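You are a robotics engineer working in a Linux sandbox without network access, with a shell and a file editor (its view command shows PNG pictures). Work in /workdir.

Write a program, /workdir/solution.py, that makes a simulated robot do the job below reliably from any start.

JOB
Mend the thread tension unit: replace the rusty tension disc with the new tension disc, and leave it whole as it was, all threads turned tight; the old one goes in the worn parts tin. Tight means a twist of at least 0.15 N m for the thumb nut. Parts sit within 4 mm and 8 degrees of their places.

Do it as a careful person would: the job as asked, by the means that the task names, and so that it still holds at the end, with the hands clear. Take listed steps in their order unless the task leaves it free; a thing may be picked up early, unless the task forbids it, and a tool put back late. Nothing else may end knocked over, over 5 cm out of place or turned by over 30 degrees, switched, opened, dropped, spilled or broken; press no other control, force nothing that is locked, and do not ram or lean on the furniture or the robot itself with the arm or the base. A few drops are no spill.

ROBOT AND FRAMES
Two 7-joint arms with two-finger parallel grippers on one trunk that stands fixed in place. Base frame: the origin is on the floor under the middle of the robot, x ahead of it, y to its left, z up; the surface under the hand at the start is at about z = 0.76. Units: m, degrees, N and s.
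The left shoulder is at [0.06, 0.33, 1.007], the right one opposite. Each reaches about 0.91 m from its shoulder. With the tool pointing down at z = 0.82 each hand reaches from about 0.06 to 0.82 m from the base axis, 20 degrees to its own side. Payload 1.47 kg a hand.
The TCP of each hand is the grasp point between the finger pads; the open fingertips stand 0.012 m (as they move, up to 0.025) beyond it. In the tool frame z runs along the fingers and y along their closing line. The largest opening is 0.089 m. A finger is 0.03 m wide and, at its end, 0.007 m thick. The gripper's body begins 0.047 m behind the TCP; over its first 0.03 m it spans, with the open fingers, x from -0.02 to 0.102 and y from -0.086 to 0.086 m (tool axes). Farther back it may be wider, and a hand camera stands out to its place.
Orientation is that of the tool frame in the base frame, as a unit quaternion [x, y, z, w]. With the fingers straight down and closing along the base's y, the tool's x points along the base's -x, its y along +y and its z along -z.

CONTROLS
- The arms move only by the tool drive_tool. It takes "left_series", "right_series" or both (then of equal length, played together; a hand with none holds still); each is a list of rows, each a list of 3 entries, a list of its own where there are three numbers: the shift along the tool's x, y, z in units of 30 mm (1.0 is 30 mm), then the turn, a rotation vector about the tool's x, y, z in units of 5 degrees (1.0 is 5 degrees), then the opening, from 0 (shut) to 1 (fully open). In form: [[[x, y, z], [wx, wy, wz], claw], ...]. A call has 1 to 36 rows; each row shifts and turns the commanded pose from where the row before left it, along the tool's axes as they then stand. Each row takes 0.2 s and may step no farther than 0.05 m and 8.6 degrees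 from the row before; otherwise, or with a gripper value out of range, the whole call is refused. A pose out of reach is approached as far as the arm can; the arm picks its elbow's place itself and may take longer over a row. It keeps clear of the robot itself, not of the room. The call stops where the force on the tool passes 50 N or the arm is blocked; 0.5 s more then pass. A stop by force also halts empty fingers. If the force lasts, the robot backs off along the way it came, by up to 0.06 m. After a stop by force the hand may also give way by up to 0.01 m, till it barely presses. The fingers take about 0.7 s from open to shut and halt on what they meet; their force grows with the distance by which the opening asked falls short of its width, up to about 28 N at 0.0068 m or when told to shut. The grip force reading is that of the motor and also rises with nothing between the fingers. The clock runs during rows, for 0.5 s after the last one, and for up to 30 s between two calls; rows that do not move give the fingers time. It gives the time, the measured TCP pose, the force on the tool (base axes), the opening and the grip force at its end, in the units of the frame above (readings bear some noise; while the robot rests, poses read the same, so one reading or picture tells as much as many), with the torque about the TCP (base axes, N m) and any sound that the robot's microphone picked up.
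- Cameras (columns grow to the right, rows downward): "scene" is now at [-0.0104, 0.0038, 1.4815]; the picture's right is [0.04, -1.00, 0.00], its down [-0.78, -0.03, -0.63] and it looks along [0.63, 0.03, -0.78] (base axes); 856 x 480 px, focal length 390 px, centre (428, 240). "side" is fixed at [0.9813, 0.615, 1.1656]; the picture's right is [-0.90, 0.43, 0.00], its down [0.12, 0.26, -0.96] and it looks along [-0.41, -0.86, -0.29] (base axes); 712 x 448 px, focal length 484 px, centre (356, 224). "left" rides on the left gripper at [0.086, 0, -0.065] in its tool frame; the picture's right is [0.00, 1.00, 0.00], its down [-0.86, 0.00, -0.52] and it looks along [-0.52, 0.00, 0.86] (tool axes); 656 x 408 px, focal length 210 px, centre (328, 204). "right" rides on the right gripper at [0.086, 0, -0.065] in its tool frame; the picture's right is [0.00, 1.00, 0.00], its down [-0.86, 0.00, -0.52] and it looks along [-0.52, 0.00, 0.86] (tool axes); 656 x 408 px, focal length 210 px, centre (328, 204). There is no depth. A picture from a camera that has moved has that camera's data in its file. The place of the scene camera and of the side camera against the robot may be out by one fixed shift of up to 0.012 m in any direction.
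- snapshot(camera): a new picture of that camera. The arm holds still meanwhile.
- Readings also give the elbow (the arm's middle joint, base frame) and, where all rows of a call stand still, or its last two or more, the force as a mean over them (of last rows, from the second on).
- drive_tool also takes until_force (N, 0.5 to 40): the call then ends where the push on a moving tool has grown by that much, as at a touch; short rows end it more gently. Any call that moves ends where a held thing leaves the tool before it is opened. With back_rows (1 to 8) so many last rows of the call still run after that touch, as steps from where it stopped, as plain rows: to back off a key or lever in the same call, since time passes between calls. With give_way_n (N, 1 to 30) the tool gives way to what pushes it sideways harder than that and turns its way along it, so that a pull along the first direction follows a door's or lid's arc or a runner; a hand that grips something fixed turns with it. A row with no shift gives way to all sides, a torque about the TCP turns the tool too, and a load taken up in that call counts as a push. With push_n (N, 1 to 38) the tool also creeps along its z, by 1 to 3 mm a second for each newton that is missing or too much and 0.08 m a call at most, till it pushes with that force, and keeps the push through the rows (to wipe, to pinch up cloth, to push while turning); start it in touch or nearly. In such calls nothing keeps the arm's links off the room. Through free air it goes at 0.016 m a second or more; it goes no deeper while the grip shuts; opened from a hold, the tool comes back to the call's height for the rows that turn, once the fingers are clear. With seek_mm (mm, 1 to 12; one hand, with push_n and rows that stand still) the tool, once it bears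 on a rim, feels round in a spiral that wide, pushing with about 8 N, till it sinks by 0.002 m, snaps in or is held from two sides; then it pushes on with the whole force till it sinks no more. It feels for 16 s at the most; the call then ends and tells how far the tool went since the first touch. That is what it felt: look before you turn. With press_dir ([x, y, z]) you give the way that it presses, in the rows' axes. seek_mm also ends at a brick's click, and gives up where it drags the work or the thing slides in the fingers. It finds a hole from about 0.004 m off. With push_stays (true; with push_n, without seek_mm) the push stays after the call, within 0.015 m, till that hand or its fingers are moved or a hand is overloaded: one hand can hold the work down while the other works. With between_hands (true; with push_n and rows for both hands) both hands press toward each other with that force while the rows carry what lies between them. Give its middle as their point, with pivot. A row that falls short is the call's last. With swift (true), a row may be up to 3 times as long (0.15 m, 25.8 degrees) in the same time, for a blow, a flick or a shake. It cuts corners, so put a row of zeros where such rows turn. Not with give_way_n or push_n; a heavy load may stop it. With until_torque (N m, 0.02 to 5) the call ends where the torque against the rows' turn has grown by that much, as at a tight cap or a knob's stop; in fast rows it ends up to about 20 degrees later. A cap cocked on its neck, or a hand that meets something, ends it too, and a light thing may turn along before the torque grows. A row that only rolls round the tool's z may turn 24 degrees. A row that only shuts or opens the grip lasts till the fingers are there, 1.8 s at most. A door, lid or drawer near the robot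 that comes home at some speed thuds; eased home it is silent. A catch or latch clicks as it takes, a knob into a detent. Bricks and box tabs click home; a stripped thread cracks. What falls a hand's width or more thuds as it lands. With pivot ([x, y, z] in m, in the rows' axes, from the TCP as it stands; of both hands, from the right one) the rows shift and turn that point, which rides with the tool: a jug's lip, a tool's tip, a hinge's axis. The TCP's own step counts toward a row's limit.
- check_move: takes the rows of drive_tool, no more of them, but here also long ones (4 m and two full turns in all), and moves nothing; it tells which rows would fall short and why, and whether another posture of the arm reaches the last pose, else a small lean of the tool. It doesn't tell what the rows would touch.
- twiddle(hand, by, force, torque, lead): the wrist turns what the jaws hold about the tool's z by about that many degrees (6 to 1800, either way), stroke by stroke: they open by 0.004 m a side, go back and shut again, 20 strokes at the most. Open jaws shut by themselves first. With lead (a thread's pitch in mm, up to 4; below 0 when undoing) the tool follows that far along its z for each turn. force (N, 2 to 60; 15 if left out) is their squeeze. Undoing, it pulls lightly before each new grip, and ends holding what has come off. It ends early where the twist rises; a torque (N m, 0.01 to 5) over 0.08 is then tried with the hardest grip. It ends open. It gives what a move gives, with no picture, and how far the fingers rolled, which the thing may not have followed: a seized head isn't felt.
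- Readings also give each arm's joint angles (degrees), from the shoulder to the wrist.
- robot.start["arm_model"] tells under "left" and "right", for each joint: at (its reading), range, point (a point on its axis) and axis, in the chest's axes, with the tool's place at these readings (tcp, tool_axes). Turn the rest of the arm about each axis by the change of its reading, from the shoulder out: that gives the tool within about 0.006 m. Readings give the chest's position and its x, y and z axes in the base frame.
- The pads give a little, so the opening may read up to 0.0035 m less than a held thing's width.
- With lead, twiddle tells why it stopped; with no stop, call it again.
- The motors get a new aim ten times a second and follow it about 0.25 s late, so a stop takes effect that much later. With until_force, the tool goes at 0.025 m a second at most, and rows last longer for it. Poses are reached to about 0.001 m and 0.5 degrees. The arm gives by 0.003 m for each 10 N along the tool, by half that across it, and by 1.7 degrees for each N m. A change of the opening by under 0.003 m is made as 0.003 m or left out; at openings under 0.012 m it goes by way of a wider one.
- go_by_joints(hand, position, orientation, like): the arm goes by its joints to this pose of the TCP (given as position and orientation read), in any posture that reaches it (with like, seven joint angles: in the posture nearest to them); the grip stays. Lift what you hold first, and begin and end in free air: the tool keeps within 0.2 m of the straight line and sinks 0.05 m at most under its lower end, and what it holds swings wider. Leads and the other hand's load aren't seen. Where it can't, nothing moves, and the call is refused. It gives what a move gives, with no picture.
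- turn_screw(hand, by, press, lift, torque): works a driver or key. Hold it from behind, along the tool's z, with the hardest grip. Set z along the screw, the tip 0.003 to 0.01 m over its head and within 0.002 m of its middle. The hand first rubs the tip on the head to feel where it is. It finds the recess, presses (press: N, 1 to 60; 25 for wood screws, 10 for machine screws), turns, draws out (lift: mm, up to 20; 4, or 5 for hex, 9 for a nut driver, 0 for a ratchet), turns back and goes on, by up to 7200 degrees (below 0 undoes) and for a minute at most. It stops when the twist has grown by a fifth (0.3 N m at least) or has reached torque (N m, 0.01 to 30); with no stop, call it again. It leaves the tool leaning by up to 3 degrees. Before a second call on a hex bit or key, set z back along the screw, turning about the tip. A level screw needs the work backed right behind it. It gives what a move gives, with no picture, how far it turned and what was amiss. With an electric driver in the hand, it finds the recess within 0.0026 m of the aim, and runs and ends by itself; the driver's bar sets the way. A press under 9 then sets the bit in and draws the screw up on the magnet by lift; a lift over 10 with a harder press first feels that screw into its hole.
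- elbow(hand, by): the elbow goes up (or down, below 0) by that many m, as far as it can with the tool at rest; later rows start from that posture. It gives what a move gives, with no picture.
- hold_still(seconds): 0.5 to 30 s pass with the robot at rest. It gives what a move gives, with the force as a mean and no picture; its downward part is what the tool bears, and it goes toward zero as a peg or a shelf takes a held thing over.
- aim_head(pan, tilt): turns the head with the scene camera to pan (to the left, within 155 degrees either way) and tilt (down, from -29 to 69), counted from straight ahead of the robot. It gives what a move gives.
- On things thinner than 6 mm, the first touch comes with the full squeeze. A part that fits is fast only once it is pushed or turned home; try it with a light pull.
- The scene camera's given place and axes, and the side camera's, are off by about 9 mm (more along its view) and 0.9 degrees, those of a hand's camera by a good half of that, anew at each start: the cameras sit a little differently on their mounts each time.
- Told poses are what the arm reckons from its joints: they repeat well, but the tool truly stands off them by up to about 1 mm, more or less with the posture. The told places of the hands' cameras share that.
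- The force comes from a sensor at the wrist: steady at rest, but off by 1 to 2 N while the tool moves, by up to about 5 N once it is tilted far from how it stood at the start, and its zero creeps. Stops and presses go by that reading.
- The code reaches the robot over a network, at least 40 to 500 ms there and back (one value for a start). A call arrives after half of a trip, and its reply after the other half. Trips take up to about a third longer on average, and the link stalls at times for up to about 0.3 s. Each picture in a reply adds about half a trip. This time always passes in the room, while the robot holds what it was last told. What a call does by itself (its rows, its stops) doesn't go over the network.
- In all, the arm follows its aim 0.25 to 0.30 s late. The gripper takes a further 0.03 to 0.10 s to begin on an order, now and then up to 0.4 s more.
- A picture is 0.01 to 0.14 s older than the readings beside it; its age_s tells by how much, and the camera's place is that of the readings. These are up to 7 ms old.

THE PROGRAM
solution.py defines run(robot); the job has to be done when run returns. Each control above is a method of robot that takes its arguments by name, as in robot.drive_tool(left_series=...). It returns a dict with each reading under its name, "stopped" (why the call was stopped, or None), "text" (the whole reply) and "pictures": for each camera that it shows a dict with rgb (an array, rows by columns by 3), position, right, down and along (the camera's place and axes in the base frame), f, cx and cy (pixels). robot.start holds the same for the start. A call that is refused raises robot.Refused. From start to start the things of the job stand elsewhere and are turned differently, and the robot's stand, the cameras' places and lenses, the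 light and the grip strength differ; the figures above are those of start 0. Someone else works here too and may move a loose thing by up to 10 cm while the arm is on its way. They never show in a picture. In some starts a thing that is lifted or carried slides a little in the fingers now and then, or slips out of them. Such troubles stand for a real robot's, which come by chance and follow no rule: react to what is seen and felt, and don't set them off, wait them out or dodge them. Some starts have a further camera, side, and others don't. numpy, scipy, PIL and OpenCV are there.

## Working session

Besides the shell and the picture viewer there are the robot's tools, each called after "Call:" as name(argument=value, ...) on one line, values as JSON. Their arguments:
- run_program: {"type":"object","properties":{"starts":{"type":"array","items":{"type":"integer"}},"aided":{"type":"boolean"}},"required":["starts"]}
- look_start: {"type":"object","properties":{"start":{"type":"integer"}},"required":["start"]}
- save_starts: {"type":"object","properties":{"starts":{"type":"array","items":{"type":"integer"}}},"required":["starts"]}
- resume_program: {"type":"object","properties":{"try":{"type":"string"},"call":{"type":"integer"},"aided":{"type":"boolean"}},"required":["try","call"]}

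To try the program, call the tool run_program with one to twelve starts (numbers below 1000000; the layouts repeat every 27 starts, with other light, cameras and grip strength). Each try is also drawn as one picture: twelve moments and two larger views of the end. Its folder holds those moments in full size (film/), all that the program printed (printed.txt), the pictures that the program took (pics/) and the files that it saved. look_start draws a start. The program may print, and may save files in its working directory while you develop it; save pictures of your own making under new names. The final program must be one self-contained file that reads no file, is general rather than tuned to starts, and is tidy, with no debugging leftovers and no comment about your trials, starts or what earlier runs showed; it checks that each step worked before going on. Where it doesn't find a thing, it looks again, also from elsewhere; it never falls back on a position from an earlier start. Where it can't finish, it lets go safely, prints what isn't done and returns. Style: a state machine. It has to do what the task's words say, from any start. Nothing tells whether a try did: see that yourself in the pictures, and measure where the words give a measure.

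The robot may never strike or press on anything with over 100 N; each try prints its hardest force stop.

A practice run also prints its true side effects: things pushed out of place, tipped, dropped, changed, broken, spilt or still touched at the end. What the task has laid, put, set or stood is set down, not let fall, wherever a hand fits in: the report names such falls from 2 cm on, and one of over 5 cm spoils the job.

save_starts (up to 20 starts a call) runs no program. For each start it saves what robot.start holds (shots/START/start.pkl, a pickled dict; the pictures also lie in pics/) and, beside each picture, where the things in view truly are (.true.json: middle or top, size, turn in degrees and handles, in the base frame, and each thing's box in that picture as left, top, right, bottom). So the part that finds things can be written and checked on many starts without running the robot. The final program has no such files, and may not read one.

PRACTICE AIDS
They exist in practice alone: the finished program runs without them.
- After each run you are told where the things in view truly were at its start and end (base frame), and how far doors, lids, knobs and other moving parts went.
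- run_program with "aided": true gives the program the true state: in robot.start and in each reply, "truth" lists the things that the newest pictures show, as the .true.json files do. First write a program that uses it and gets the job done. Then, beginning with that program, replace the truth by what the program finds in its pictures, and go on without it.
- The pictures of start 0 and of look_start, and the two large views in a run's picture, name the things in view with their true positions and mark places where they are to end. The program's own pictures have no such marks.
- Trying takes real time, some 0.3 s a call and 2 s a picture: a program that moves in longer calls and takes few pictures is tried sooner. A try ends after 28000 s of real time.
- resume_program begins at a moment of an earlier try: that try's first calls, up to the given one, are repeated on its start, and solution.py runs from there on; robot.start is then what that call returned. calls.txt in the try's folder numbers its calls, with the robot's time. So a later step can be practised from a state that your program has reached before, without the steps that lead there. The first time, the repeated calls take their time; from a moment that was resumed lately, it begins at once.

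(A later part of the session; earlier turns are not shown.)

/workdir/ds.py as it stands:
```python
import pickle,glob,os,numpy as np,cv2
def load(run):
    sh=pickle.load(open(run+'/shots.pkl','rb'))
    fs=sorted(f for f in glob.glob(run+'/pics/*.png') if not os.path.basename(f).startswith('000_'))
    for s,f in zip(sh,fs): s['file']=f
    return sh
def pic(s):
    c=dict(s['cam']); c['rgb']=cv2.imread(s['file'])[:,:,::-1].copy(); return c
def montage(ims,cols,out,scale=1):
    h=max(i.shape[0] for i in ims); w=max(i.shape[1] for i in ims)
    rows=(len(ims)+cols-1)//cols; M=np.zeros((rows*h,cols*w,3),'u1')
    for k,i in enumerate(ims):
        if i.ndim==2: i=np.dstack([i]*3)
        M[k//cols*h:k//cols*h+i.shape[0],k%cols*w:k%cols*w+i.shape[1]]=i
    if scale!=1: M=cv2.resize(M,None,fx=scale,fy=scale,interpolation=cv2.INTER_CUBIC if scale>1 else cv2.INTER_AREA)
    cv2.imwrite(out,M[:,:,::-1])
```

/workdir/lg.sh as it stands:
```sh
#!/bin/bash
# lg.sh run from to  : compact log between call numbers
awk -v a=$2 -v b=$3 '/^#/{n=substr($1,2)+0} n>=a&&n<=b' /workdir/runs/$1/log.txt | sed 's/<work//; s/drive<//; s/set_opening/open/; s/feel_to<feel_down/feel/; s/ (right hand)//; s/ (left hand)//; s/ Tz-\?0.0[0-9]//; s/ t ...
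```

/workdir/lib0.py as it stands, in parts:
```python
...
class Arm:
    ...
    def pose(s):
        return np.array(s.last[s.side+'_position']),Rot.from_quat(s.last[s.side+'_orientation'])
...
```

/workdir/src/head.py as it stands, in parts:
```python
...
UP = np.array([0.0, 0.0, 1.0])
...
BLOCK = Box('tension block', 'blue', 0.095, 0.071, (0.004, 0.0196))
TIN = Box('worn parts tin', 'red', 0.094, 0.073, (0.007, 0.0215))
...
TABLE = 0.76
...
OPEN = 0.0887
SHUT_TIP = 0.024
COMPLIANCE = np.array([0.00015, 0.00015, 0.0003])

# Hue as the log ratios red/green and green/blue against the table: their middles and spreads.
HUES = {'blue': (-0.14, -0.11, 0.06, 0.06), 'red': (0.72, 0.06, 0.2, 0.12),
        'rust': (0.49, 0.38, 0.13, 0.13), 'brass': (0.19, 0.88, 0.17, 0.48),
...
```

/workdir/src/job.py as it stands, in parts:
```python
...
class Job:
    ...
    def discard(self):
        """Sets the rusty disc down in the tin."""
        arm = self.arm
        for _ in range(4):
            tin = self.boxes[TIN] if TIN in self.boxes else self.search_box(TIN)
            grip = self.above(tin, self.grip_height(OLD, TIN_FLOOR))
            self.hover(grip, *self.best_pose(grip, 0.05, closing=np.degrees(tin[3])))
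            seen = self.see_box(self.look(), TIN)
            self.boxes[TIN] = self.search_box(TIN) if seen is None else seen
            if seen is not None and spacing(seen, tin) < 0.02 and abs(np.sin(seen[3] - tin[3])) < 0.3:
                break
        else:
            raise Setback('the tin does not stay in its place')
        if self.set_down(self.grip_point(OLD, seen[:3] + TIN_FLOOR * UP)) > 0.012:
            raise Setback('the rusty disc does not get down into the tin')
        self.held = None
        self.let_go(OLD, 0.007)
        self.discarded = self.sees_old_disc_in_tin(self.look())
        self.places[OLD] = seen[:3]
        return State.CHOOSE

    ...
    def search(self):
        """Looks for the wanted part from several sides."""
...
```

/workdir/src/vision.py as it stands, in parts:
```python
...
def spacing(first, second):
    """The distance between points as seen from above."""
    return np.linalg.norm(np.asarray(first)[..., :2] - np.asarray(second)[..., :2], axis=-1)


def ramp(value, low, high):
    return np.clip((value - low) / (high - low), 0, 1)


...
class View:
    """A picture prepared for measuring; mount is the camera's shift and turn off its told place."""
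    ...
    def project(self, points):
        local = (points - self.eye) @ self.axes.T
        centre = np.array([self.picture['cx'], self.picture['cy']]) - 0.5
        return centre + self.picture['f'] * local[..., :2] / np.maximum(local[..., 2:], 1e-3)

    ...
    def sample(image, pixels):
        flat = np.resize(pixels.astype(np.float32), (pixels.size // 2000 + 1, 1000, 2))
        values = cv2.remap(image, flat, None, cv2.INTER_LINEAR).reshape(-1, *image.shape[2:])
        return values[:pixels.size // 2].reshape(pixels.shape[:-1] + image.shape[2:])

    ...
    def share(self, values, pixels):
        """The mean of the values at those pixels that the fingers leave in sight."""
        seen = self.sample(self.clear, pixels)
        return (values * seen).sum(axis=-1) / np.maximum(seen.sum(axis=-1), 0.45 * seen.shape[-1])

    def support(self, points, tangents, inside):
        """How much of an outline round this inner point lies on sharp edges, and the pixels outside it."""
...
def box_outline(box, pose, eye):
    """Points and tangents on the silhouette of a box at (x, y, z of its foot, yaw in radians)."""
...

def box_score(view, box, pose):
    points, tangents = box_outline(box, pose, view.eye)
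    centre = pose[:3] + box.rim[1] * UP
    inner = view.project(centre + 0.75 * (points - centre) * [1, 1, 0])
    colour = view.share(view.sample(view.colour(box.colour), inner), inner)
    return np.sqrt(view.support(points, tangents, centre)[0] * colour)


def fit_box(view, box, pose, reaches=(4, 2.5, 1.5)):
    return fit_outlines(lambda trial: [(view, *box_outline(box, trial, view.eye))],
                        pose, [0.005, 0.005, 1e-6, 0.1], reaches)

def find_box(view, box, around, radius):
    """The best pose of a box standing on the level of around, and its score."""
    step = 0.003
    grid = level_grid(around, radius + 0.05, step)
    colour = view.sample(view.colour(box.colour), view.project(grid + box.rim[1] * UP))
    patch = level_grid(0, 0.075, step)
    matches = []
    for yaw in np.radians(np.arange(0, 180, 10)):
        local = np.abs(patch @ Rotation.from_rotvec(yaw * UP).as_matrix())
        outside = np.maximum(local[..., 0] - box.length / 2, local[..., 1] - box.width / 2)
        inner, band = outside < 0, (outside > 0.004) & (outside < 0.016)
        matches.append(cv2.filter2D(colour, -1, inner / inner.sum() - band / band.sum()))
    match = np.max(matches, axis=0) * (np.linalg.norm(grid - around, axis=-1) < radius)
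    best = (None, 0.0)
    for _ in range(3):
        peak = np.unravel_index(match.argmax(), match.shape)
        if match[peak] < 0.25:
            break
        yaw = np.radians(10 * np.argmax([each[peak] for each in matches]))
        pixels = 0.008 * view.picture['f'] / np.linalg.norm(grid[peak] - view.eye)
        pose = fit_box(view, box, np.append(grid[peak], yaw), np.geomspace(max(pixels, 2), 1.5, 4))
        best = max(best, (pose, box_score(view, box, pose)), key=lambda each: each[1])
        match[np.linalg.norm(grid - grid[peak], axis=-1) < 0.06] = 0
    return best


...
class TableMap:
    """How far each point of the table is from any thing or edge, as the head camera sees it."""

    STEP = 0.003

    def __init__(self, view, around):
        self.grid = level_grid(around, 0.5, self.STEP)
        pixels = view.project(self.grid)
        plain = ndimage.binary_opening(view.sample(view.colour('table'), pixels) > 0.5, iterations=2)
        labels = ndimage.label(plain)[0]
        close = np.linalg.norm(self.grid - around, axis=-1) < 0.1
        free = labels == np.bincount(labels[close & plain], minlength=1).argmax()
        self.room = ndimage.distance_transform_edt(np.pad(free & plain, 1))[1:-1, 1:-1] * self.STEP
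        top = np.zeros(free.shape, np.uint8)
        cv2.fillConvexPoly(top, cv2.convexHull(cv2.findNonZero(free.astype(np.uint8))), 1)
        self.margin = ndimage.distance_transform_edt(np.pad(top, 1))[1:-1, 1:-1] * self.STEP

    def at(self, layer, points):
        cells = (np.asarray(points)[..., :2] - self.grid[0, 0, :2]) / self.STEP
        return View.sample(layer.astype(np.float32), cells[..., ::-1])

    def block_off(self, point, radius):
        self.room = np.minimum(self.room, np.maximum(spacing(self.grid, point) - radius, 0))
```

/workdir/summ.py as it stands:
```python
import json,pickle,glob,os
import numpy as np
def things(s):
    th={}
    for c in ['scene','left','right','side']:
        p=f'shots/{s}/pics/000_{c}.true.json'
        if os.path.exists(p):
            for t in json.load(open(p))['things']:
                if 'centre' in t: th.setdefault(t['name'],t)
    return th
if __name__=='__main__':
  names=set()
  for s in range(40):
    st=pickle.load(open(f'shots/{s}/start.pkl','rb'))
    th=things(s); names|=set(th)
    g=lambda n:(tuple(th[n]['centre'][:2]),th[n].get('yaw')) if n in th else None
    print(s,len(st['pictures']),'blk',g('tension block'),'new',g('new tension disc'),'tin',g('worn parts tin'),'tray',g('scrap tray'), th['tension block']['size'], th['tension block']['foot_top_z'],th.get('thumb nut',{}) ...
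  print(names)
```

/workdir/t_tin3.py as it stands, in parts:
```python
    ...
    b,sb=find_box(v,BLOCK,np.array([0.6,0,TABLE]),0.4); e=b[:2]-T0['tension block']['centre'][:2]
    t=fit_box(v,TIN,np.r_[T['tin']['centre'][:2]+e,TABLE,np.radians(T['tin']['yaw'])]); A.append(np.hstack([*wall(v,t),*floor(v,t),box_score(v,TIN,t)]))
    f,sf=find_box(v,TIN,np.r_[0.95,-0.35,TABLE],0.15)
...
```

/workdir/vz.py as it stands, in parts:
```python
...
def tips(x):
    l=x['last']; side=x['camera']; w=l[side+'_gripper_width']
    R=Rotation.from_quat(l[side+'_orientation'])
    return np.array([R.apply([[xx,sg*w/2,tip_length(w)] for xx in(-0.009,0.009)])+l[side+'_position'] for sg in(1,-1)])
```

```bash
cd /workdir; n=$(grep "let_go<recover" runs/017_start16/log.txt | head -1 | sed 's/#\([0-9]*\).*/\1/'); ./lg.sh 017_start16 $((n-4)) $((n+8)) 200; ./lg.sh 017_start13 266 276 200
```

```text
#140 snap 23 right look<pick 
   part thumb nut [(array([ 0.6219, -0.2039,  0.768 ]), 0.848903939687219)]
#141 232s move<go<pick r [622.2, -203.3, 823.3] ln-0.1,-0.1 yw-20 j-110 F[0.0, -0.6, 0.2] w40.4/0  nut[627, -129, 767] y-5
#142 236s feel_to<descend<pick r [622.1, -203.9, 788.9] ln-0.1,-0.1 yw-20 j-110 F[0.1, -0.1, 0.3] w40.4/0  
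#143 238s open<pick r [622.0, -203.8, 788.8] ln-0.1,-0.1 yw-20 j-110 F[0.0, -0.4, 0.3] w0.0/21  
#144 239s open<let_go<recover r [622.1, -203.9, 788.9] ln-0.1,-0.1 yw-20 j-110 F[0.0, -0.5, 0.3] w36.7/0  
#145 241s lift<rise<lift_clear<let_go r [622.3, -203.2, 873.6] ln-0.0,-0.1 yw-20 j-112 F[0.0, -0.4, 0.0] w36.7/0  
#146 242s move<go<views_round<search r [622.4, -204.3, 950.3] ln0.2,0.3 yw13 j-146 F[-0.2, -0.5, 0.2] w36.7/0  
#147 snap 24 right look<views_round<search 
   part thumb nut [(array([ 0.626 , -0.1286,  0.768 ]), 0.8549113897454297)]
#148 244s move<go<hover<search r [626.2, -128.5, 873.8] ln-0.2,0.1 yw10 j-137 F[0.2, -0.1, 0.4] w36.7/0  
#149 snap 25 right look<search 
   part thumb nut [(array([ 0.6266, -0.1288,  0.768 ]), 0.8653154089128706)]
#150 246s move<go<hover<pick r [627.2, -128.4, 873.8] ln-0.1,0.2 yw10 j-137 F[-0.2, -0.1, 0.0] w40.8/0  
#151 snap 26 right look<pick 
   part thumb nut [(array([ 0.6264, -0.1289,  0.768 ]), 0.8651008191733185)]
#152 247s move<go<pick r [626.6, -128.3, 823.2] ln-0.1,0.2 yw10 j-135 F[0.2, -0.1, 0.3] w40.8/0  
#266 386s open<let_go<recover r [712.2, -252.1, 873.4] ln0.0,0.3 yw-60 j-128 F[0.3, 0.0, -0.3] w51.5/0  
#267 390s move<go<views_round<search r [712.0, -252.7, 949.3] ln0.2,-0.1 yw22 j142 F[0.0, -0.2, -0.5] w51.2/0  
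#268 snap 30 right look<views_round<search 
   part new disc [(array([ 0.7039, -0.2391,  0.7641]), 0.863973398220961), (array([ 0.8773, -0.2473,  0.7641]), 0.44074709875518225), (array([ 0.9233, -0.2313,  0.7641]), 0.45916496351513775), (array(
#269 392s move<go<hover<search r [703.9, -239.4, 873.5] ln-0.0,0.1 yw30 j131 F[0.0, 0.2, 0.0] w51.5/0  
#270 snap 31 right look<search 
   part new disc [(array([ 0.704 , -0.2393,  0.7641]), 0.8283428757900415)]
#271 394s move<go<hover<pick r [703.8, -239.0, 873.4] ln-0.0,0.1 yw30 j131 F[0.3, 0.0, -0.3] w55.7/0  
#272 snap 32 right look<pick 
   part new disc [(array([ 0.704 , -0.2394,  0.7641]), 0.8226133495470157)]
#273 395s move<go<pick r [703.6, -239.8, 821.2] ln-0.0,0.1 yw30 j130 F[0.0, 0.0, -0.1] w55.7/0  
#274 398s feel_to<descend<pick r [703.1, -238.8, 785.6] ln-0.0,0.1 yw30 j129 F[0.0, 0.0, -0.2] w55.7/0  
#275 399s open<pick r [703.2, -239.3, 786.4] ln-0.0,0.1 yw30 j129 F[0.0, -0.1, -0.1] w39.2/28  new[703, -240, 764] y-72
#276 401s lift<rise<lift_clear<pick r [703.6, -239.5, 873.5] ln-0.0,0.1 yw30 j131 F[-0.1, -0.1, -0.6] w39.2/28  new[703, -241, 851] y-72
```

```bash
cd /workdir; cat > ed.py <<'E'
class F:
    def __init__(s,n): s.p='/workdir/src/%s.py'%n; s.s=open(s.p).read()
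    def rep(s,a,b):
        assert s.s.count(a)==1,(s.s.count(a),a); s.s=s.s.replace(a,b); s.save()
    def all(s,a,b):
        assert a in s.s,a; s.s=s.s.replace(a,b); s.save()
    def fn(s,name,b):
        "replace method/function name by text b"
        import re
        m=re.search(r'^( *)def %s\('%name,s.s,re.M); assert m,name
        ind=m.group(1); e=re.compile(r'^ {0,%d}[^ \n]'%len(ind),re.M).search(s.s,s.s.index('\n',m.end())+1)
        end=e.start() if e else len(s.s); old=s.s[m.start():end]; tail=old[len(old.rstrip('\n')):]
        s.s=s.s[:m.start()]+(b.strip('\n')+tail if b.strip() else '')+s.s[end:]; s.save()
    def save(s): open(s.p,'w').write(s.s)
E
python3 - <<'E'
import sys; sys.path.insert(0,'/workdir')
from ed import F
h=F('head'); h.rep("'red': (0.72, 0.06, 0.2, 0.12)","'red': (0.72, 0.07, 0.38, 0.12)"); h.rep("SHUT_TIP = 0.024\n","")
v=F('vision')
v.fn('box_score','''
def box_score(view, box, pose):
    """How well the picture shows the box at this pose: its outline, its colour and its dark walls."""
    points, tangents = box_outline(box, pose, view.eye)
    centre = pose[:3] + box.rim[1] * UP
    inner = view.project(centre + 0.75 * (points - centre) * [1, 1, 0])
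    colour = view.share(view.sample(view.colour(box.colour), inner), inner)
    walls = view.project(pose[:3] + 0.6 * box.rim[1] * UP + 0.95 * (points - centre) * [1, 1, 0])
    dark = ramp(np.percentile(view.sample(view.shade, walls), 25), -0.55, -0.9)
    return np.sqrt(view.support(points, tangents, centre)[0] * colour) * dark
''')
v.rep("    for _ in range(3):\n        peak","    for _ in range(4):\n        peak")
v.rep('''    """How far each point of the table is from any thing or edge, as the head camera sees it."""''',
'''    """The table as the head camera sees it: how far each point is from any thing (room), from the
    table's edge (margin) and from things so big that they may be tall (berth)."""''')
v.rep('''        self.margin = ndimage.distance_transform_edt(np.pad(top, 1))[1:-1, 1:-1] * self.STEP
''','''        self.margin = self.distances(np.pad(top, 1))[1:-1, 1:-1]
        core = (self.distances(~free) > 0.065) & (np.cumsum(free, axis=0) > 0.05 / self.STEP)
        self.berth = self.distances(~core) - 0.065

    def distances(self, mask):
        return ndimage.distance_transform_edt(mask) * self.STEP
''')
v.rep("ndimage.distance_transform_edt(np.pad(free & plain, 1))[1:-1, 1:-1] * self.STEP","self.distances(np.pad(free, 1))[1:-1, 1:-1]")
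E
cat > t_map.py <<'E'
exec(open('/workdir/vz.py').read())
from summ import things
import glob
ims=[]; out=[]
for r in sorted(glob.glob('runs/01[367]_start*')):
    s=int(r.split('start')[1]); sh=load(r); v=View(pic(sh[0])); T0=things(s); T=sh[-1]['truth']
    b,sb=find_box(v,BLOCK,np.array([0.6,0,TABLE]),0.4); e=b[:2]-T0['tension block']['centre'][:2]
    t,st=find_box(v,TIN,b[:3],0.45); m=TableMap(v,b[:3])
    hs=[]
    for x in sh[1:]:
        l=x['last']; tcp=np.array(l[x['camera']+'_position']); TT=x['truth'].get('tin')
        if TT and np.hypot(*(TT['centre']-tcp)[:2])<0.04 and tcp[2]>0.86 and len(hs)<2:
            q,sq=find_box(View(pic(x),fingertips=tips(x)),TIN,np.r_[TT['centre'][:2],TABLE]+[0.02,0.02,0],0.14); hs.append('%.2f/%d'%(sq,spacing(q,TT['centre'])*1000 if q is not None else -1))
    bs=[find_box(View(pic(x),fingertips=tips(x)),BLOCK,np.r_[x['truth']['blk']['centre'][:2],TABLE],0.14)[1] for x in sh[1:12:3] if 'measure' in x['tag'] or 'stud' in x['tag']]
    print(s,'blk %.2f tin %.2f err %d'%(sb,st,1000*spacing(t[:2]-e,T['tin']['centre'])),'berth %.3f'%m.at(m.berth,b),hs,np.round(bs,2))
    im=v.sample(v.picture['rgb'],v.project(m.grid)).copy(); im[m.berth<0.13,1:]//=2; im[m.berth<0,0]//=2; im[(m.room>0.06)&(m.margin>0.08)&(m.berth>0.13),0]//=2
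    ims.append(cv2.resize(im[::-1,::-1][70:250,30:300],None,fx=0.8,fy=0.8,interpolation=cv2.INTER_AREA))
montage(ims,7,'/workdir/pics/a.png')
E
python3 t_map.py
```

```text
0 blk 0.84 tin 0.84 err 3 berth 0.132 ['0.74/10', '0.73/10'] []
1 blk 0.85 tin 0.86 err 2 berth 0.082 ['0.67/4', '0.84/4'] []
11 blk 0.53 tin 0.86 err 10 berth 0.150 [] []
14 blk 0.81 tin 0.87 err 6 berth 0.195 ['0.57/7', '0.64/7'] []
2 blk 0.86 tin 0.83 err 4 berth 0.118 ['0.48/5', '0.41/5'] []
3 blk 0.44 tin 0.85 err 3 berth 0.082 ['0.75/7', '0.97/7'] []
4 blk 0.67 tin 0.86 err 4 berth 0.082 ['0.62/2', '0.73/2'] []
5 blk 0.66 tin 0.85 err 10 berth 0.123 [] []
6 blk 0.77 tin 0.86 err 6 berth 0.140 ['0.83/5', '0.86/5'] []
7 blk 0.72 tin 0.91 err 3 berth 0.191 [] []
8 blk 0.79 tin 0.85 err 10 berth 0.252 ['0.73/2', '0.84/2'] []
9 blk 0.86 tin 0.91 err 0 berth 0.266 ['0.77/8', '0.86/8'] []
10 blk 0.79 tin 0.97 err 8 berth 0.173 ['0.83/2', '0.83/2'] [0.84 0.82 0.82]
12 blk 0.84 tin 0.88 err 1 berth 0.106 ['0.41/4', '0.44/4'] [0.72 0.55 0.45]
13 blk 0.61 tin 0.91 err 2 berth 0.254 ['0.67/5', '0.73/4'] [0.55 0.47 0.45]
15 blk 0.82 tin 0.91 err 2 berth 0.111 ['0.69/1', '0.80/1'] [0.82 0.63 0.82]
16 blk 0.75 tin 0.88 err 3 berth 0.142 ['0.73/8', '0.83/5'] [0.84 0.78 0.75]
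17 blk 0.78 tin 0.74 err 2 berth 0.178 [] [0.86 0.73 0.57]
18 blk 0.85 tin 0.60 err 14 berth 0.094 ['0.49/13', '0.49/13'] [0.82 0.37 0.42]
19 blk 0.84 tin 0.85 err 4 berth 0.206 ['0.51/9', '0.53/10'] [0.74 0.17 0.07]
20 blk 0.87 tin 0.70 err 14 berth 0.226 ['0.55/6', '0.34/6'] [0.61 0.37 0.5 ]
21 blk 0.78 tin 0.84 err 12 berth 0.115 ['0.80/1', '0.86/1'] [0.85 0.78 0.43]
22 blk 0.81 tin 0.85 err 7 berth 0.124 ['0.69/1', '0.77/1'] [0.8  0.8  0.58]
23 blk 0.78 tin 0.69 err 8 berth 0.101 ['0.70/12', '0.78/8'] [0.79 0.76 0.35]
24 blk 0.84 tin 0.87 err 2 berth 0.075 ['0.80/2', '0.85/2'] [0.84 0.8  0.89]
25 blk 0.71 tin 0.86 err 5 berth 0.125 ['0.53/8', '0.52/8'] [0.6  0.4  0.22]
```

View /workdir/pics/a.png

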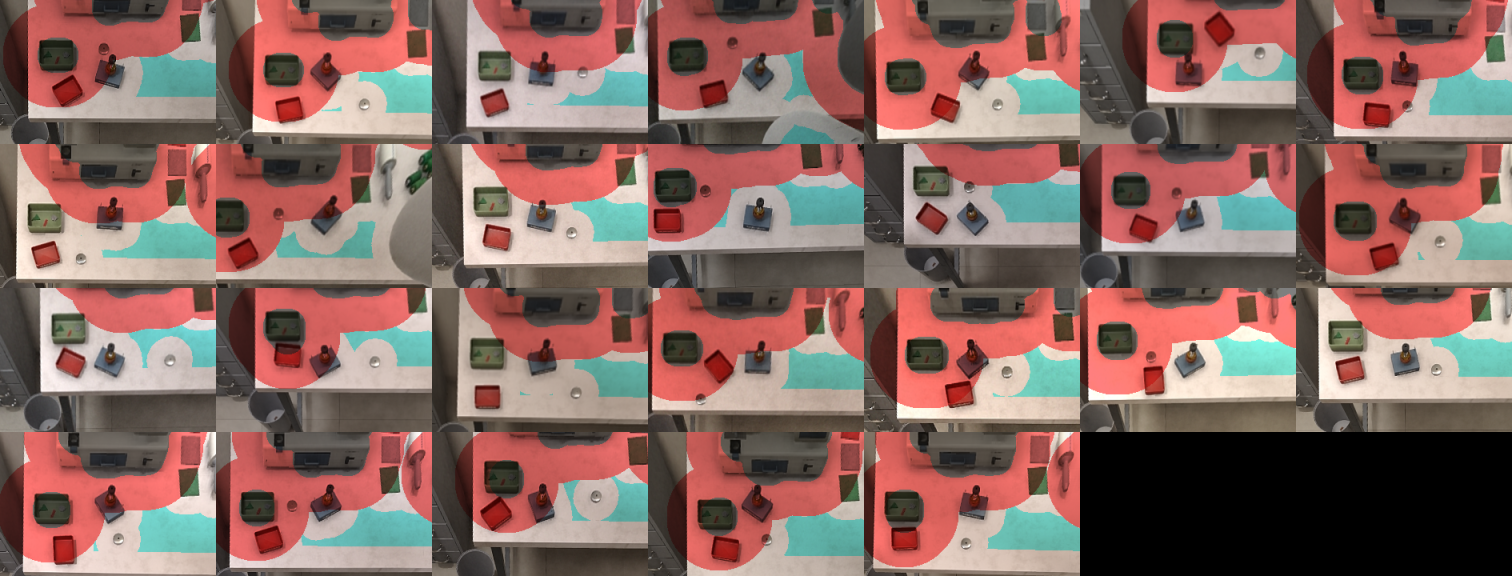

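```bash
cd /workdir; ls; wc -l src/*; cat build.sh; cat src/head.py
```

```text
build.sh
colstat.py
crop.py
ds.py
ed.py
lg.sh
lib0.py
mounts.pkl
pics
runs
shots
slides.py
solution.py
src
start0
summ.py
t1.py
t_cal.py
t_cal2.py
t_chk.py
t_dim.py
t_err.py
t_find.py
t_held.py
t_joint.py
t_map.py
t_scene.py
t_tin.py
t_tin2.py
t_tin3.py
vz.py
  153 src/aided.py
  358 src/aided_build.py
  184 src/arm.py
   48 src/dev.py
   71 src/head.py
  631 src/job.py
  323 src/vision.py
 1768 total
#!/bin/bash
# dev build: ./build.sh dev [extra files]; final: ./build.sh
cd /workdir
if [ "$1" = dev ]; then shift; cat src/head.py src/vision.py src/arm.py src/job.py "$@" src/dev.py > solution.py
else cat src/head.py src/vision.py src/arm.py src/job.py | grep -v '^ *log(' > solution.py; fi
python3 -c "compile(open('solution.py').read(),'s','exec')"; python3 -m pyflakes solution.py 2>/dev/null; wc -l solution.py
"""Mends the thread tension unit: swaps the rusty disc for the new one and screws the unit tight.

The head camera gives a rough map of the table. The working hand's camera, calibrated on the unit
itself, measures each thing just before it is handled. Every step is checked by sight or by touch.
"""
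from contextlib import suppress
from dataclasses import dataclass
from enum import Enum, auto

import cv2
import numpy as np
from scipy import ndimage
from scipy.optimize import least_squares
from scipy.spatial.transform import Rotation

UP = np.array([0.0, 0.0, 1.0])


@dataclass(frozen=True)
class Part:
    """A round part. rim is the span of its widest section above its underside, seat the height of
    its underside in the unit, clearance that of the fingertips above its underside in a grip, and
    squeeze the opening asked of the fingers to hold it."""
    name: str
    colour: str
    diameter: float
    height: float
    rim: tuple
    seat: float
    clearance: float
    squeeze: float = 0.0


@dataclass(frozen=True)
class Box:
    """A rectangular thing; rim is the span of its side walls above the table."""
    name: str
    colour: str
    length: float
    width: float
    rim: tuple


OLD = Part('rusty disc', 'rust', 0.0393, 0.008, (0.001, 0.0085), 0.031, 0.0015)
NEW = Part('new disc', 'steel', 0.0393, 0.008, (0.001, 0.0085), 0.031, 0.002)
CUP = Part('pressure disc', 'brass', 0.0305, 0.008, (0.003, 0.0097), 0.039, 0.0025)
SPRING = Part('spring', 'coil', 0.0133, 0.021, (0.001, 0.022), 0.042, 0.008, 0.009)
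NUT = Part('thumb nut', 'black', 0.0245, 0.015, (0.0057, 0.0153), 0.063, 0.0025)
BLOCK = Box('tension block', 'blue', 0.095, 0.071, (0.004, 0.0196))
TIN = Box('worn parts tin', 'red', 0.094, 0.073, (0.007, 0.0215))
MENDED = [NEW, CUP, SPRING, NUT]

TABLE = 0.76
TIN_FLOOR = 0.004
STUD_TOP = 0.072
THREAD_PITCH = 0.001
THREAD_LENGTH = 0.006
TWIST = 0.3
CARRY = 0.113
STROKE = 320
EASY_WRIST = -110
MOST_SETBACKS = 15

OPEN = 0.0887
COMPLIANCE = np.array([0.00015, 0.00015, 0.0003])

# Hue as the log ratios red/green and green/blue against the table: their middles and spreads.
HUES = {'blue': (-0.14, -0.11, 0.06, 0.06), 'red': (0.72, 0.07, 0.38, 0.12),
        'rust': (0.49, 0.38, 0.13, 0.13), 'brass': (0.19, 0.88, 0.17, 0.48),
        'steel': (0.01, 0.04, 0.08, 0.1), 'coil': (0.01, 0.03, 0.1, 0.12),
        'black': (0.01, 0.02, 0.1, 0.12), 'table': (0.0, 0.0, 0.08, 0.08)}
```

```bash
cd /workdir; cat src/vision.py
```

```text
# ---------------------------------------------------------------- vision

SECTORS = np.array([np.cos(np.arange(6) * np.pi / 3), np.sin(np.arange(6) * np.pi / 3)])


def unit(vectors):
    return vectors / np.maximum(np.linalg.norm(vectors, axis=-1, keepdims=True), 1e-12)


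def spacing(first, second):
    """The distance between points as seen from above."""
    return np.linalg.norm(np.asarray(first)[..., :2] - np.asarray(second)[..., :2], axis=-1)


def ramp(value, low, high):
    return np.clip((value - low) / (high - low), 0, 1)


def told_axes(picture):
    return np.array([picture[axis] for axis in ('right', 'down', 'along')])


class View:
    """A picture prepared for measuring; mount is the camera's shift and turn off its told place."""

    def __init__(self, picture, mount=np.zeros(6), fingertips=None):
        self.picture = picture
        self.remount(mount)
        rgb = cv2.GaussianBlur(picture['rgb'].astype(np.float32), (0, 0), 0.7) + 6
        rows, columns = rgb.shape[:2]
        middle = rgb[rows // 4:-rows // 3, columns // 3:-columns // 3].reshape(-1, 3)
        brightness = middle.sum(axis=1)
        rgb /= np.median(middle[brightness >= np.median(brightness)], axis=0)
        channels = cv2.transform(np.sqrt(rgb), np.array([[1, 1, 1], [5, -5, 0], [0, 5, -5]]) / 3)
        self.slope = [cv2.Sobel(channels, -1, *order, scale=0.25) for order in ((1, 0), (0, 1))]
        self.tone = np.log(rgb)
        self.shade = self.tone.mean(axis=2)
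        smooth = cv2.GaussianBlur(self.shade, (0, 0), 0.7)
        self.relief = np.hypot(*np.gradient(smooth))
        self.calm = ramp(self.relief, 0.04, 0.02).astype(np.float32)
        self.clear = np.pad(np.ones((rows - 4, columns - 4), np.float32), 2)
        if fingertips is not None:
            for corners in self.project(fingertips):
                top = max(int(corners[:, 1].min()) - 4, 0)
                if corners[:, 0].mean() < self.project(fingertips)[..., 0].mean():
                    self.clear[top:, :max(int(corners[:, 0].max()) + 4, 0)] = 0
                else:
                    self.clear[top:, max(int(corners[:, 0].min()) - 3, 0):] = 0
        self._colours = {}

    def remount(self, mount):
        told = told_axes(self.picture)
        self.eye = self.picture['position'] + mount[:3] @ told
        self.axes = Rotation.from_rotvec(mount[3:]).apply(np.eye(3)) @ told

    def project(self, points):
        local = (points - self.eye) @ self.axes.T
        centre = np.array([self.picture['cx'], self.picture['cy']]) - 0.5
        return centre + self.picture['f'] * local[..., :2] / np.maximum(local[..., 2:], 1e-3)

    @staticmethod
    def sample(image, pixels):
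        flat = np.resize(pixels.astype(np.float32), (pixels.size // 2000 + 1, 1000, 2))
        values = cv2.remap(image, flat, None, cv2.INTER_LINEAR).reshape(-1, *image.shape[2:])
        return values[:pixels.size // 2].reshape(pixels.shape[:-1] + image.shape[2:])

    def colour(self, name):
        """How much each pixel looks like this material, from 0 to 1."""
        if name not in self._colours:
            red, green, red_spread, green_spread = HUES[name]
            hue = -np.diff(self.tone, axis=2)
            match = np.exp(-0.25 * (((hue[..., 0] - red) / red_spread) ** 2
                                    + ((hue[..., 1] - green) / green_spread) ** 2) ** 2)
            if name == 'steel':
                match *= np.maximum(ramp(cv2.GaussianBlur(self.relief, (0, 0), 1.5), 0.012, 0.025),
                                    ramp(np.abs(self.shade), 0.25, 0.45))
            elif name == 'coil':
                grain = np.abs(cv2.Laplacian(cv2.GaussianBlur(self.shade, (0, 0), 0.7), -1))
                match *= ramp(cv2.GaussianBlur(grain, (0, 0), 1.5), 0.012, 0.025)
            elif name == 'table':
                match *= self.calm * ramp(self.shade, -0.7, -0.5)
            elif name in ('black', 'blue'):
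                match *= ramp(self.shade, -0.3, -0.5)
            self._colours[name] = (match * self.clear).astype(np.float32)
        return self._colours[name]

    def trace(self, points, tangents):
        """Pixels and normals of a line in space."""
        pixels = self.project(points)
        along = unit(self.project(points + 1e-4 * tangents) - pixels)
        return pixels, along[..., ::-1] * [1, -1]

    def contrast(self, pixels, directions):
        across, down = (self.sample(slope, pixels) for slope in self.slope)
        step = across * directions[..., :1] + down * directions[..., 1:]
        return np.linalg.norm(step, axis=-1)

    def share(self, values, pixels):
        """The mean of the values at those pixels that the fingers leave in sight."""
        seen = self.sample(self.clear, pixels)
        return (values * seen).sum(axis=-1) / np.maximum(seen.sum(axis=-1), 0.45 * seen.shape[-1])

    def support(self, points, tangents, inside):
        """How much of an outline round this inner point lies on sharp edges, and the pixels outside it."""
        pixels, normals = self.trace(points, tangents)
        normals *= np.sign(np.sum((pixels - self.project(inside)[..., None, :]) * normals, -1, keepdims=True))
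        across = self.contrast(pixels, normals)
        rivals = np.maximum(self.contrast(pixels, normals[..., ::-1] * [1, -1]),
                            self.contrast(pixels + 3 * normals, normals))
        edge = ramp(across - rivals, 0.004, 0.022)[..., None]
        facing = np.maximum(normals @ SECTORS, 0) ** 4 * self.sample(self.clear, pixels)[..., None]
        sectors = ((edge * facing).sum(axis=-2) + 0.3) / (facing.sum(axis=-2) + 0.6)
        return np.exp(np.log(sectors).mean(axis=-1)), pixels + 6 * normals

    def edges(self, points, tangents, reach):
        """The strongest edge within so many pixels of each outline point, with its weight."""
        pixels, normals = self.trace(points, tangents)
        steps = np.linspace(-reach, reach, 25)
        probes = pixels[:, None] + steps[:, None] * normals[:, None]
        profile = self.contrast(probes, normals[:, None])
        best = np.argmax(profile * np.exp(-0.5 * (steps / reach) ** 2), axis=1)
        index = np.arange(len(pixels))
        near = np.exp(-0.5 * (steps - steps[best, None]) ** 2)
        peak = near * np.maximum(profile - 0.7 * profile[index, best, None], 0) + 1e-9 * near
        offset = peak @ steps / peak.sum(axis=1)
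        weight = ramp(profile[index, best], 0.006, 0.03) * (np.abs(best - 12) < 12)
        weight *= self.sample(self.clear, probes).min(axis=1)
        return pixels + offset[:, None] * normals, normals, weight


def part_outline(part, centres, axis, eye):
    """Points and tangents on the silhouette of a round part, as seen from the eye."""
    centres = np.asarray(centres)[..., None, :]
    rise = (eye - centres) @ axis
    toward = unit(eye - centres - rise[..., None] * axis)
    aside = np.cross(axis, toward)
    angle = np.linspace(0, 2 * np.pi, 36, endpoint=False) + np.pi / 36
    sides = int((part.rim[1] - part.rim[0]) / 0.0025)
    level = np.concatenate([-np.sign(np.cos(angle)), np.tile(np.linspace(-1, 1, sides + 2)[1:-1], 2)])
    angle = np.concatenate([angle, np.repeat([np.pi / 2, -np.pi / 2], sides)])[:, None]
    height = (sum(part.rim) - part.height + np.sign(rise) * level * (part.rim[1] - part.rim[0])) / 2
    points = (centres + part.diameter / 2 * (np.cos(angle) * toward + np.sin(angle) * aside)
              + height[..., None] * axis)
    tangents = np.cos(angle) * aside - np.sin(angle) * toward
    tangents[..., 36:, :] = axis
    return points, tangents


def box_outline(box, pose, eye):
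    """Points and tangents on the silhouette of a box at (x, y, z of its foot, yaw in radians)."""
    first = np.array([np.cos(pose[3]), np.sin(pose[3]), 0])
    second = np.cross(UP, first)
    share = np.linspace(-0.4, 0.4, 14)[:, None]
    points, tangents = [], []
    for out, depth, along, span in ((first, box.length, second, box.width),
                                    (second, box.width, first, box.length)):
        for side in (out, -out):
            middle = pose[:3] + depth / 2 * side
            points.append(middle + share * span * along + box.rim[int((eye - middle) @ side < 0)] * UP)
            tangents.append(np.tile(along, (len(share), 1)))
    return np.concatenate(points), np.concatenate(tangents)


def fit_outlines(outlines, start, spread, reaches=(4, 2.5, 1.5, 1.5)):
    """Adjusts values, known to about spread, till outlines(values) lie on the pictures' edges.

    outlines gives a list of (view, points, tangents).
    """
    start, spread = np.asarray(start, float), np.asarray(spread, float)
    change = np.zeros(len(start))
    for reach in reaches:
        found = [view.edges(points, tangents, reach)
                 for view, points, tangents in outlines(start + change * spread)]

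        def errors(trial):
            misses = [weight * np.sum((view.project(points) - pixels) * normals, axis=1)
                      for (view, points, _), (pixels, normals, weight)
                      in zip(outlines(start + trial * spread), found)]
            return np.concatenate(misses + [0.5 * trial])

        change = least_squares(errors, change, loss='soft_l1', f_scale=0.15 * reach, max_nfev=8).x
    return start + change * spread


def part_score(view, part, centres, axis=UP):
    """How well the picture shows the part at each of these places, from 0 to 1."""
    points, tangents = part_outline(part, centres, axis, view.eye)
    support, outer = view.support(points, tangents, centres)
    spokes = points[..., ::2, :] - np.asarray(centres)[..., None, :]
    inner = view.project(np.concatenate([points[..., ::2, :] - share * spokes for share in (0.25, 0.6)], -2))
    colour = view.share(view.sample(view.colour(part.colour), inner), inner)
    calm = view.share(view.sample(view.calm, outer), outer)
    lighter = np.percentile(view.sample(view.shade, inner), 70, -1) - np.median(view.sample(view.shade, outer), -1)
    dark = ramp(lighter, -0.3, -0.6)
    tone = {'black': dark, 'steel': 1 - dark, 'coil': 1 - dark}.get(part.colour, 1)
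    return np.sqrt(support * colour) * (0.4 + 0.6 * calm) * (0.5 + 0.5 * tone)


def part_candidates(view, part, around, radius, axis=UP):
    """Places of the part's middle on the level of around, best first, with their scores."""
    step = max(0.0012, np.linalg.norm(around - view.eye) / view.picture['f'])
    grid = level_grid(around, radius, step).reshape(-1, 3)
    size = int(0.7 * part.diameter / step) | 1
    grid = grid[view.sample(cv2.blur(view.colour(part.colour), (size, size)), view.project(grid)) > 0.35]
    scores = np.concatenate([[]] + [part_score(view, part, grid[first:first + 4000], axis)
                                    for first in range(0, len(grid), 4000)])
    found = []
    while len(grid) and len(found) < 4:
        found.append((scores.max(), grid[scores.argmax()]))
        apart = np.linalg.norm(grid - found[-1][1], axis=1) > part.diameter / 2
        grid, scores = grid[apart], scores[apart]
    return found


def level_grid(around, radius, step):
    ticks = np.arange(-int(radius / step), int(radius / step) + 1) * step
    return around + np.stack(np.meshgrid(ticks, ticks, [0.0], indexing='ij'), -1)[:, :, 0]


def box_score(view, box, pose):
    """How well the picture shows the box at this pose: its outline, its colour and its dark walls."""
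    points, tangents = box_outline(box, pose, view.eye)
    centre = pose[:3] + box.rim[1] * UP
    inner = view.project(centre + 0.75 * (points - centre) * [1, 1, 0])
    colour = view.share(view.sample(view.colour(box.colour), inner), inner)
    walls = view.project(pose[:3] + 0.6 * box.rim[1] * UP + 0.95 * (points - centre) * [1, 1, 0])
    dark = ramp(np.percentile(view.sample(view.shade, walls), 25), -0.55, -0.9)
    return np.sqrt(view.support(points, tangents, centre)[0] * colour) * dark


def fit_box(view, box, pose, reaches=(4, 2.5, 1.5)):
    return fit_outlines(lambda trial: [(view, *box_outline(box, trial, view.eye))],
                        pose, [0.005, 0.005, 1e-6, 0.1], reaches)


def find_box(view, box, around, radius):
    """The best pose of a box standing on the level of around, and its score."""
    step = 0.003
    grid = level_grid(around, radius + 0.05, step)
    colour = view.sample(view.colour(box.colour), view.project(grid + box.rim[1] * UP))
    patch = level_grid(0, 0.075, step)
    matches = []
    for yaw in np.radians(np.arange(0, 180, 10)):
        local = np.abs(patch @ Rotation.from_rotvec(yaw * UP).as_matrix())
        outside = np.maximum(local[..., 0] - box.length / 2, local[..., 1] - box.width / 2)
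        inner, band = outside < 0, (outside > 0.004) & (outside < 0.016)
        matches.append(cv2.filter2D(colour, -1, inner / inner.sum() - band / band.sum()))
    match = np.max(matches, axis=0) * (np.linalg.norm(grid - around, axis=-1) < radius)
    best = (None, 0.0)
    for _ in range(4):
        peak = np.unravel_index(match.argmax(), match.shape)
        if match[peak] < 0.25:
            break
        yaw = np.radians(10 * np.argmax([each[peak] for each in matches]))
        pixels = 0.008 * view.picture['f'] / np.linalg.norm(grid[peak] - view.eye)
        pose = fit_box(view, box, np.append(grid[peak], yaw), np.geomspace(max(pixels, 2), 1.5, 4))
        best = max(best, (pose, box_score(view, box, pose)), key=lambda each: each[1])
        match[np.linalg.norm(grid - grid[peak], axis=-1) < 0.06] = 0
    return best


def fit_part(view, part, centre):
    """The place of an upright part close to centre, on the same level, and its score."""
    centre = fit_outlines(lambda trial: [(view, *part_outline(part, trial, UP, view.eye))],
                          centre, [0.003, 0.003, 1e-6], (3, 2, 1.5))
    return centre, part_score(view, part, centre)


def calibrate(views, poses, level):
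    """The block's pose and the camera's mount, from views of the whole unit from all round."""
    told = np.array([told_axes(view.picture) for view in views])
    across = np.cross(UP, told[:, 0])
    system = np.concatenate([np.column_stack([np.eye(2), -right[:2], -ahead[:2]])
                             for right, ahead in zip(told[:, 0], across)])
    x, y, right, ahead = np.linalg.lstsq(system, np.ravel([pose[:2] for pose in poses]), rcond=None)[0]
    shift = told[0] @ (right * told[0, 0] + ahead * across[0])

    def outlines(values):
        lines = []
        for view in views:
            view.remount(values[4:])
            nut = values[:3] + (NUT.seat + NUT.height / 2) * UP
            lines += [(view, *box_outline(BLOCK, values[:4], view.eye)),
                      (view, *part_outline(NUT, nut, UP, view.eye))]
        return lines

    values = fit_outlines(outlines, [x, y, level, poses[0][3], *shift, 0, 0, 0],
                          [0.005, 0.005, 1e-6, 0.1, 0.005, 0.005, 0.008, 0.01, 0.01, 0.01],
                          (10, 7, 5, 3, 2, 1.5, 1.5))
    outlines(values)
    return values[:4], values[4:]


class TableMap:
    """The table as the head camera sees it: how far each point is from any thing (room), from the
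    table's edge (margin) and from things so big that they may be tall (berth)."""

    STEP = 0.003

    def __init__(self, view, around):
        self.grid = level_grid(around, 0.5, self.STEP)
        pixels = view.project(self.grid)
        plain = ndimage.binary_opening(view.sample(view.colour('table'), pixels) > 0.5, iterations=2)
        labels = ndimage.label(plain)[0]
        close = np.linalg.norm(self.grid - around, axis=-1) < 0.1
        free = labels == np.bincount(labels[close & plain], minlength=1).argmax()
        self.room = self.distances(np.pad(free, 1))[1:-1, 1:-1]
        top = np.zeros(free.shape, np.uint8)
        cv2.fillConvexPoly(top, cv2.convexHull(cv2.findNonZero(free.astype(np.uint8))), 1)
        self.margin = self.distances(np.pad(top, 1))[1:-1, 1:-1]
        core = (self.distances(~free) > 0.065) & (np.cumsum(free, axis=0) > 0.05 / self.STEP)
        self.berth = self.distances(~core) - 0.065

    def distances(self, mask):
        return ndimage.distance_transform_edt(mask) * self.STEP

    def at(self, layer, points):
        cells = (np.asarray(points)[..., :2] - self.grid[0, 0, :2]) / self.STEP
        return View.sample(layer.astype(np.float32), cells[..., ::-1])

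    def block_off(self, point, radius):
        self.room = np.minimum(self.room, np.maximum(spacing(self.grid, point) - radius, 0))
```

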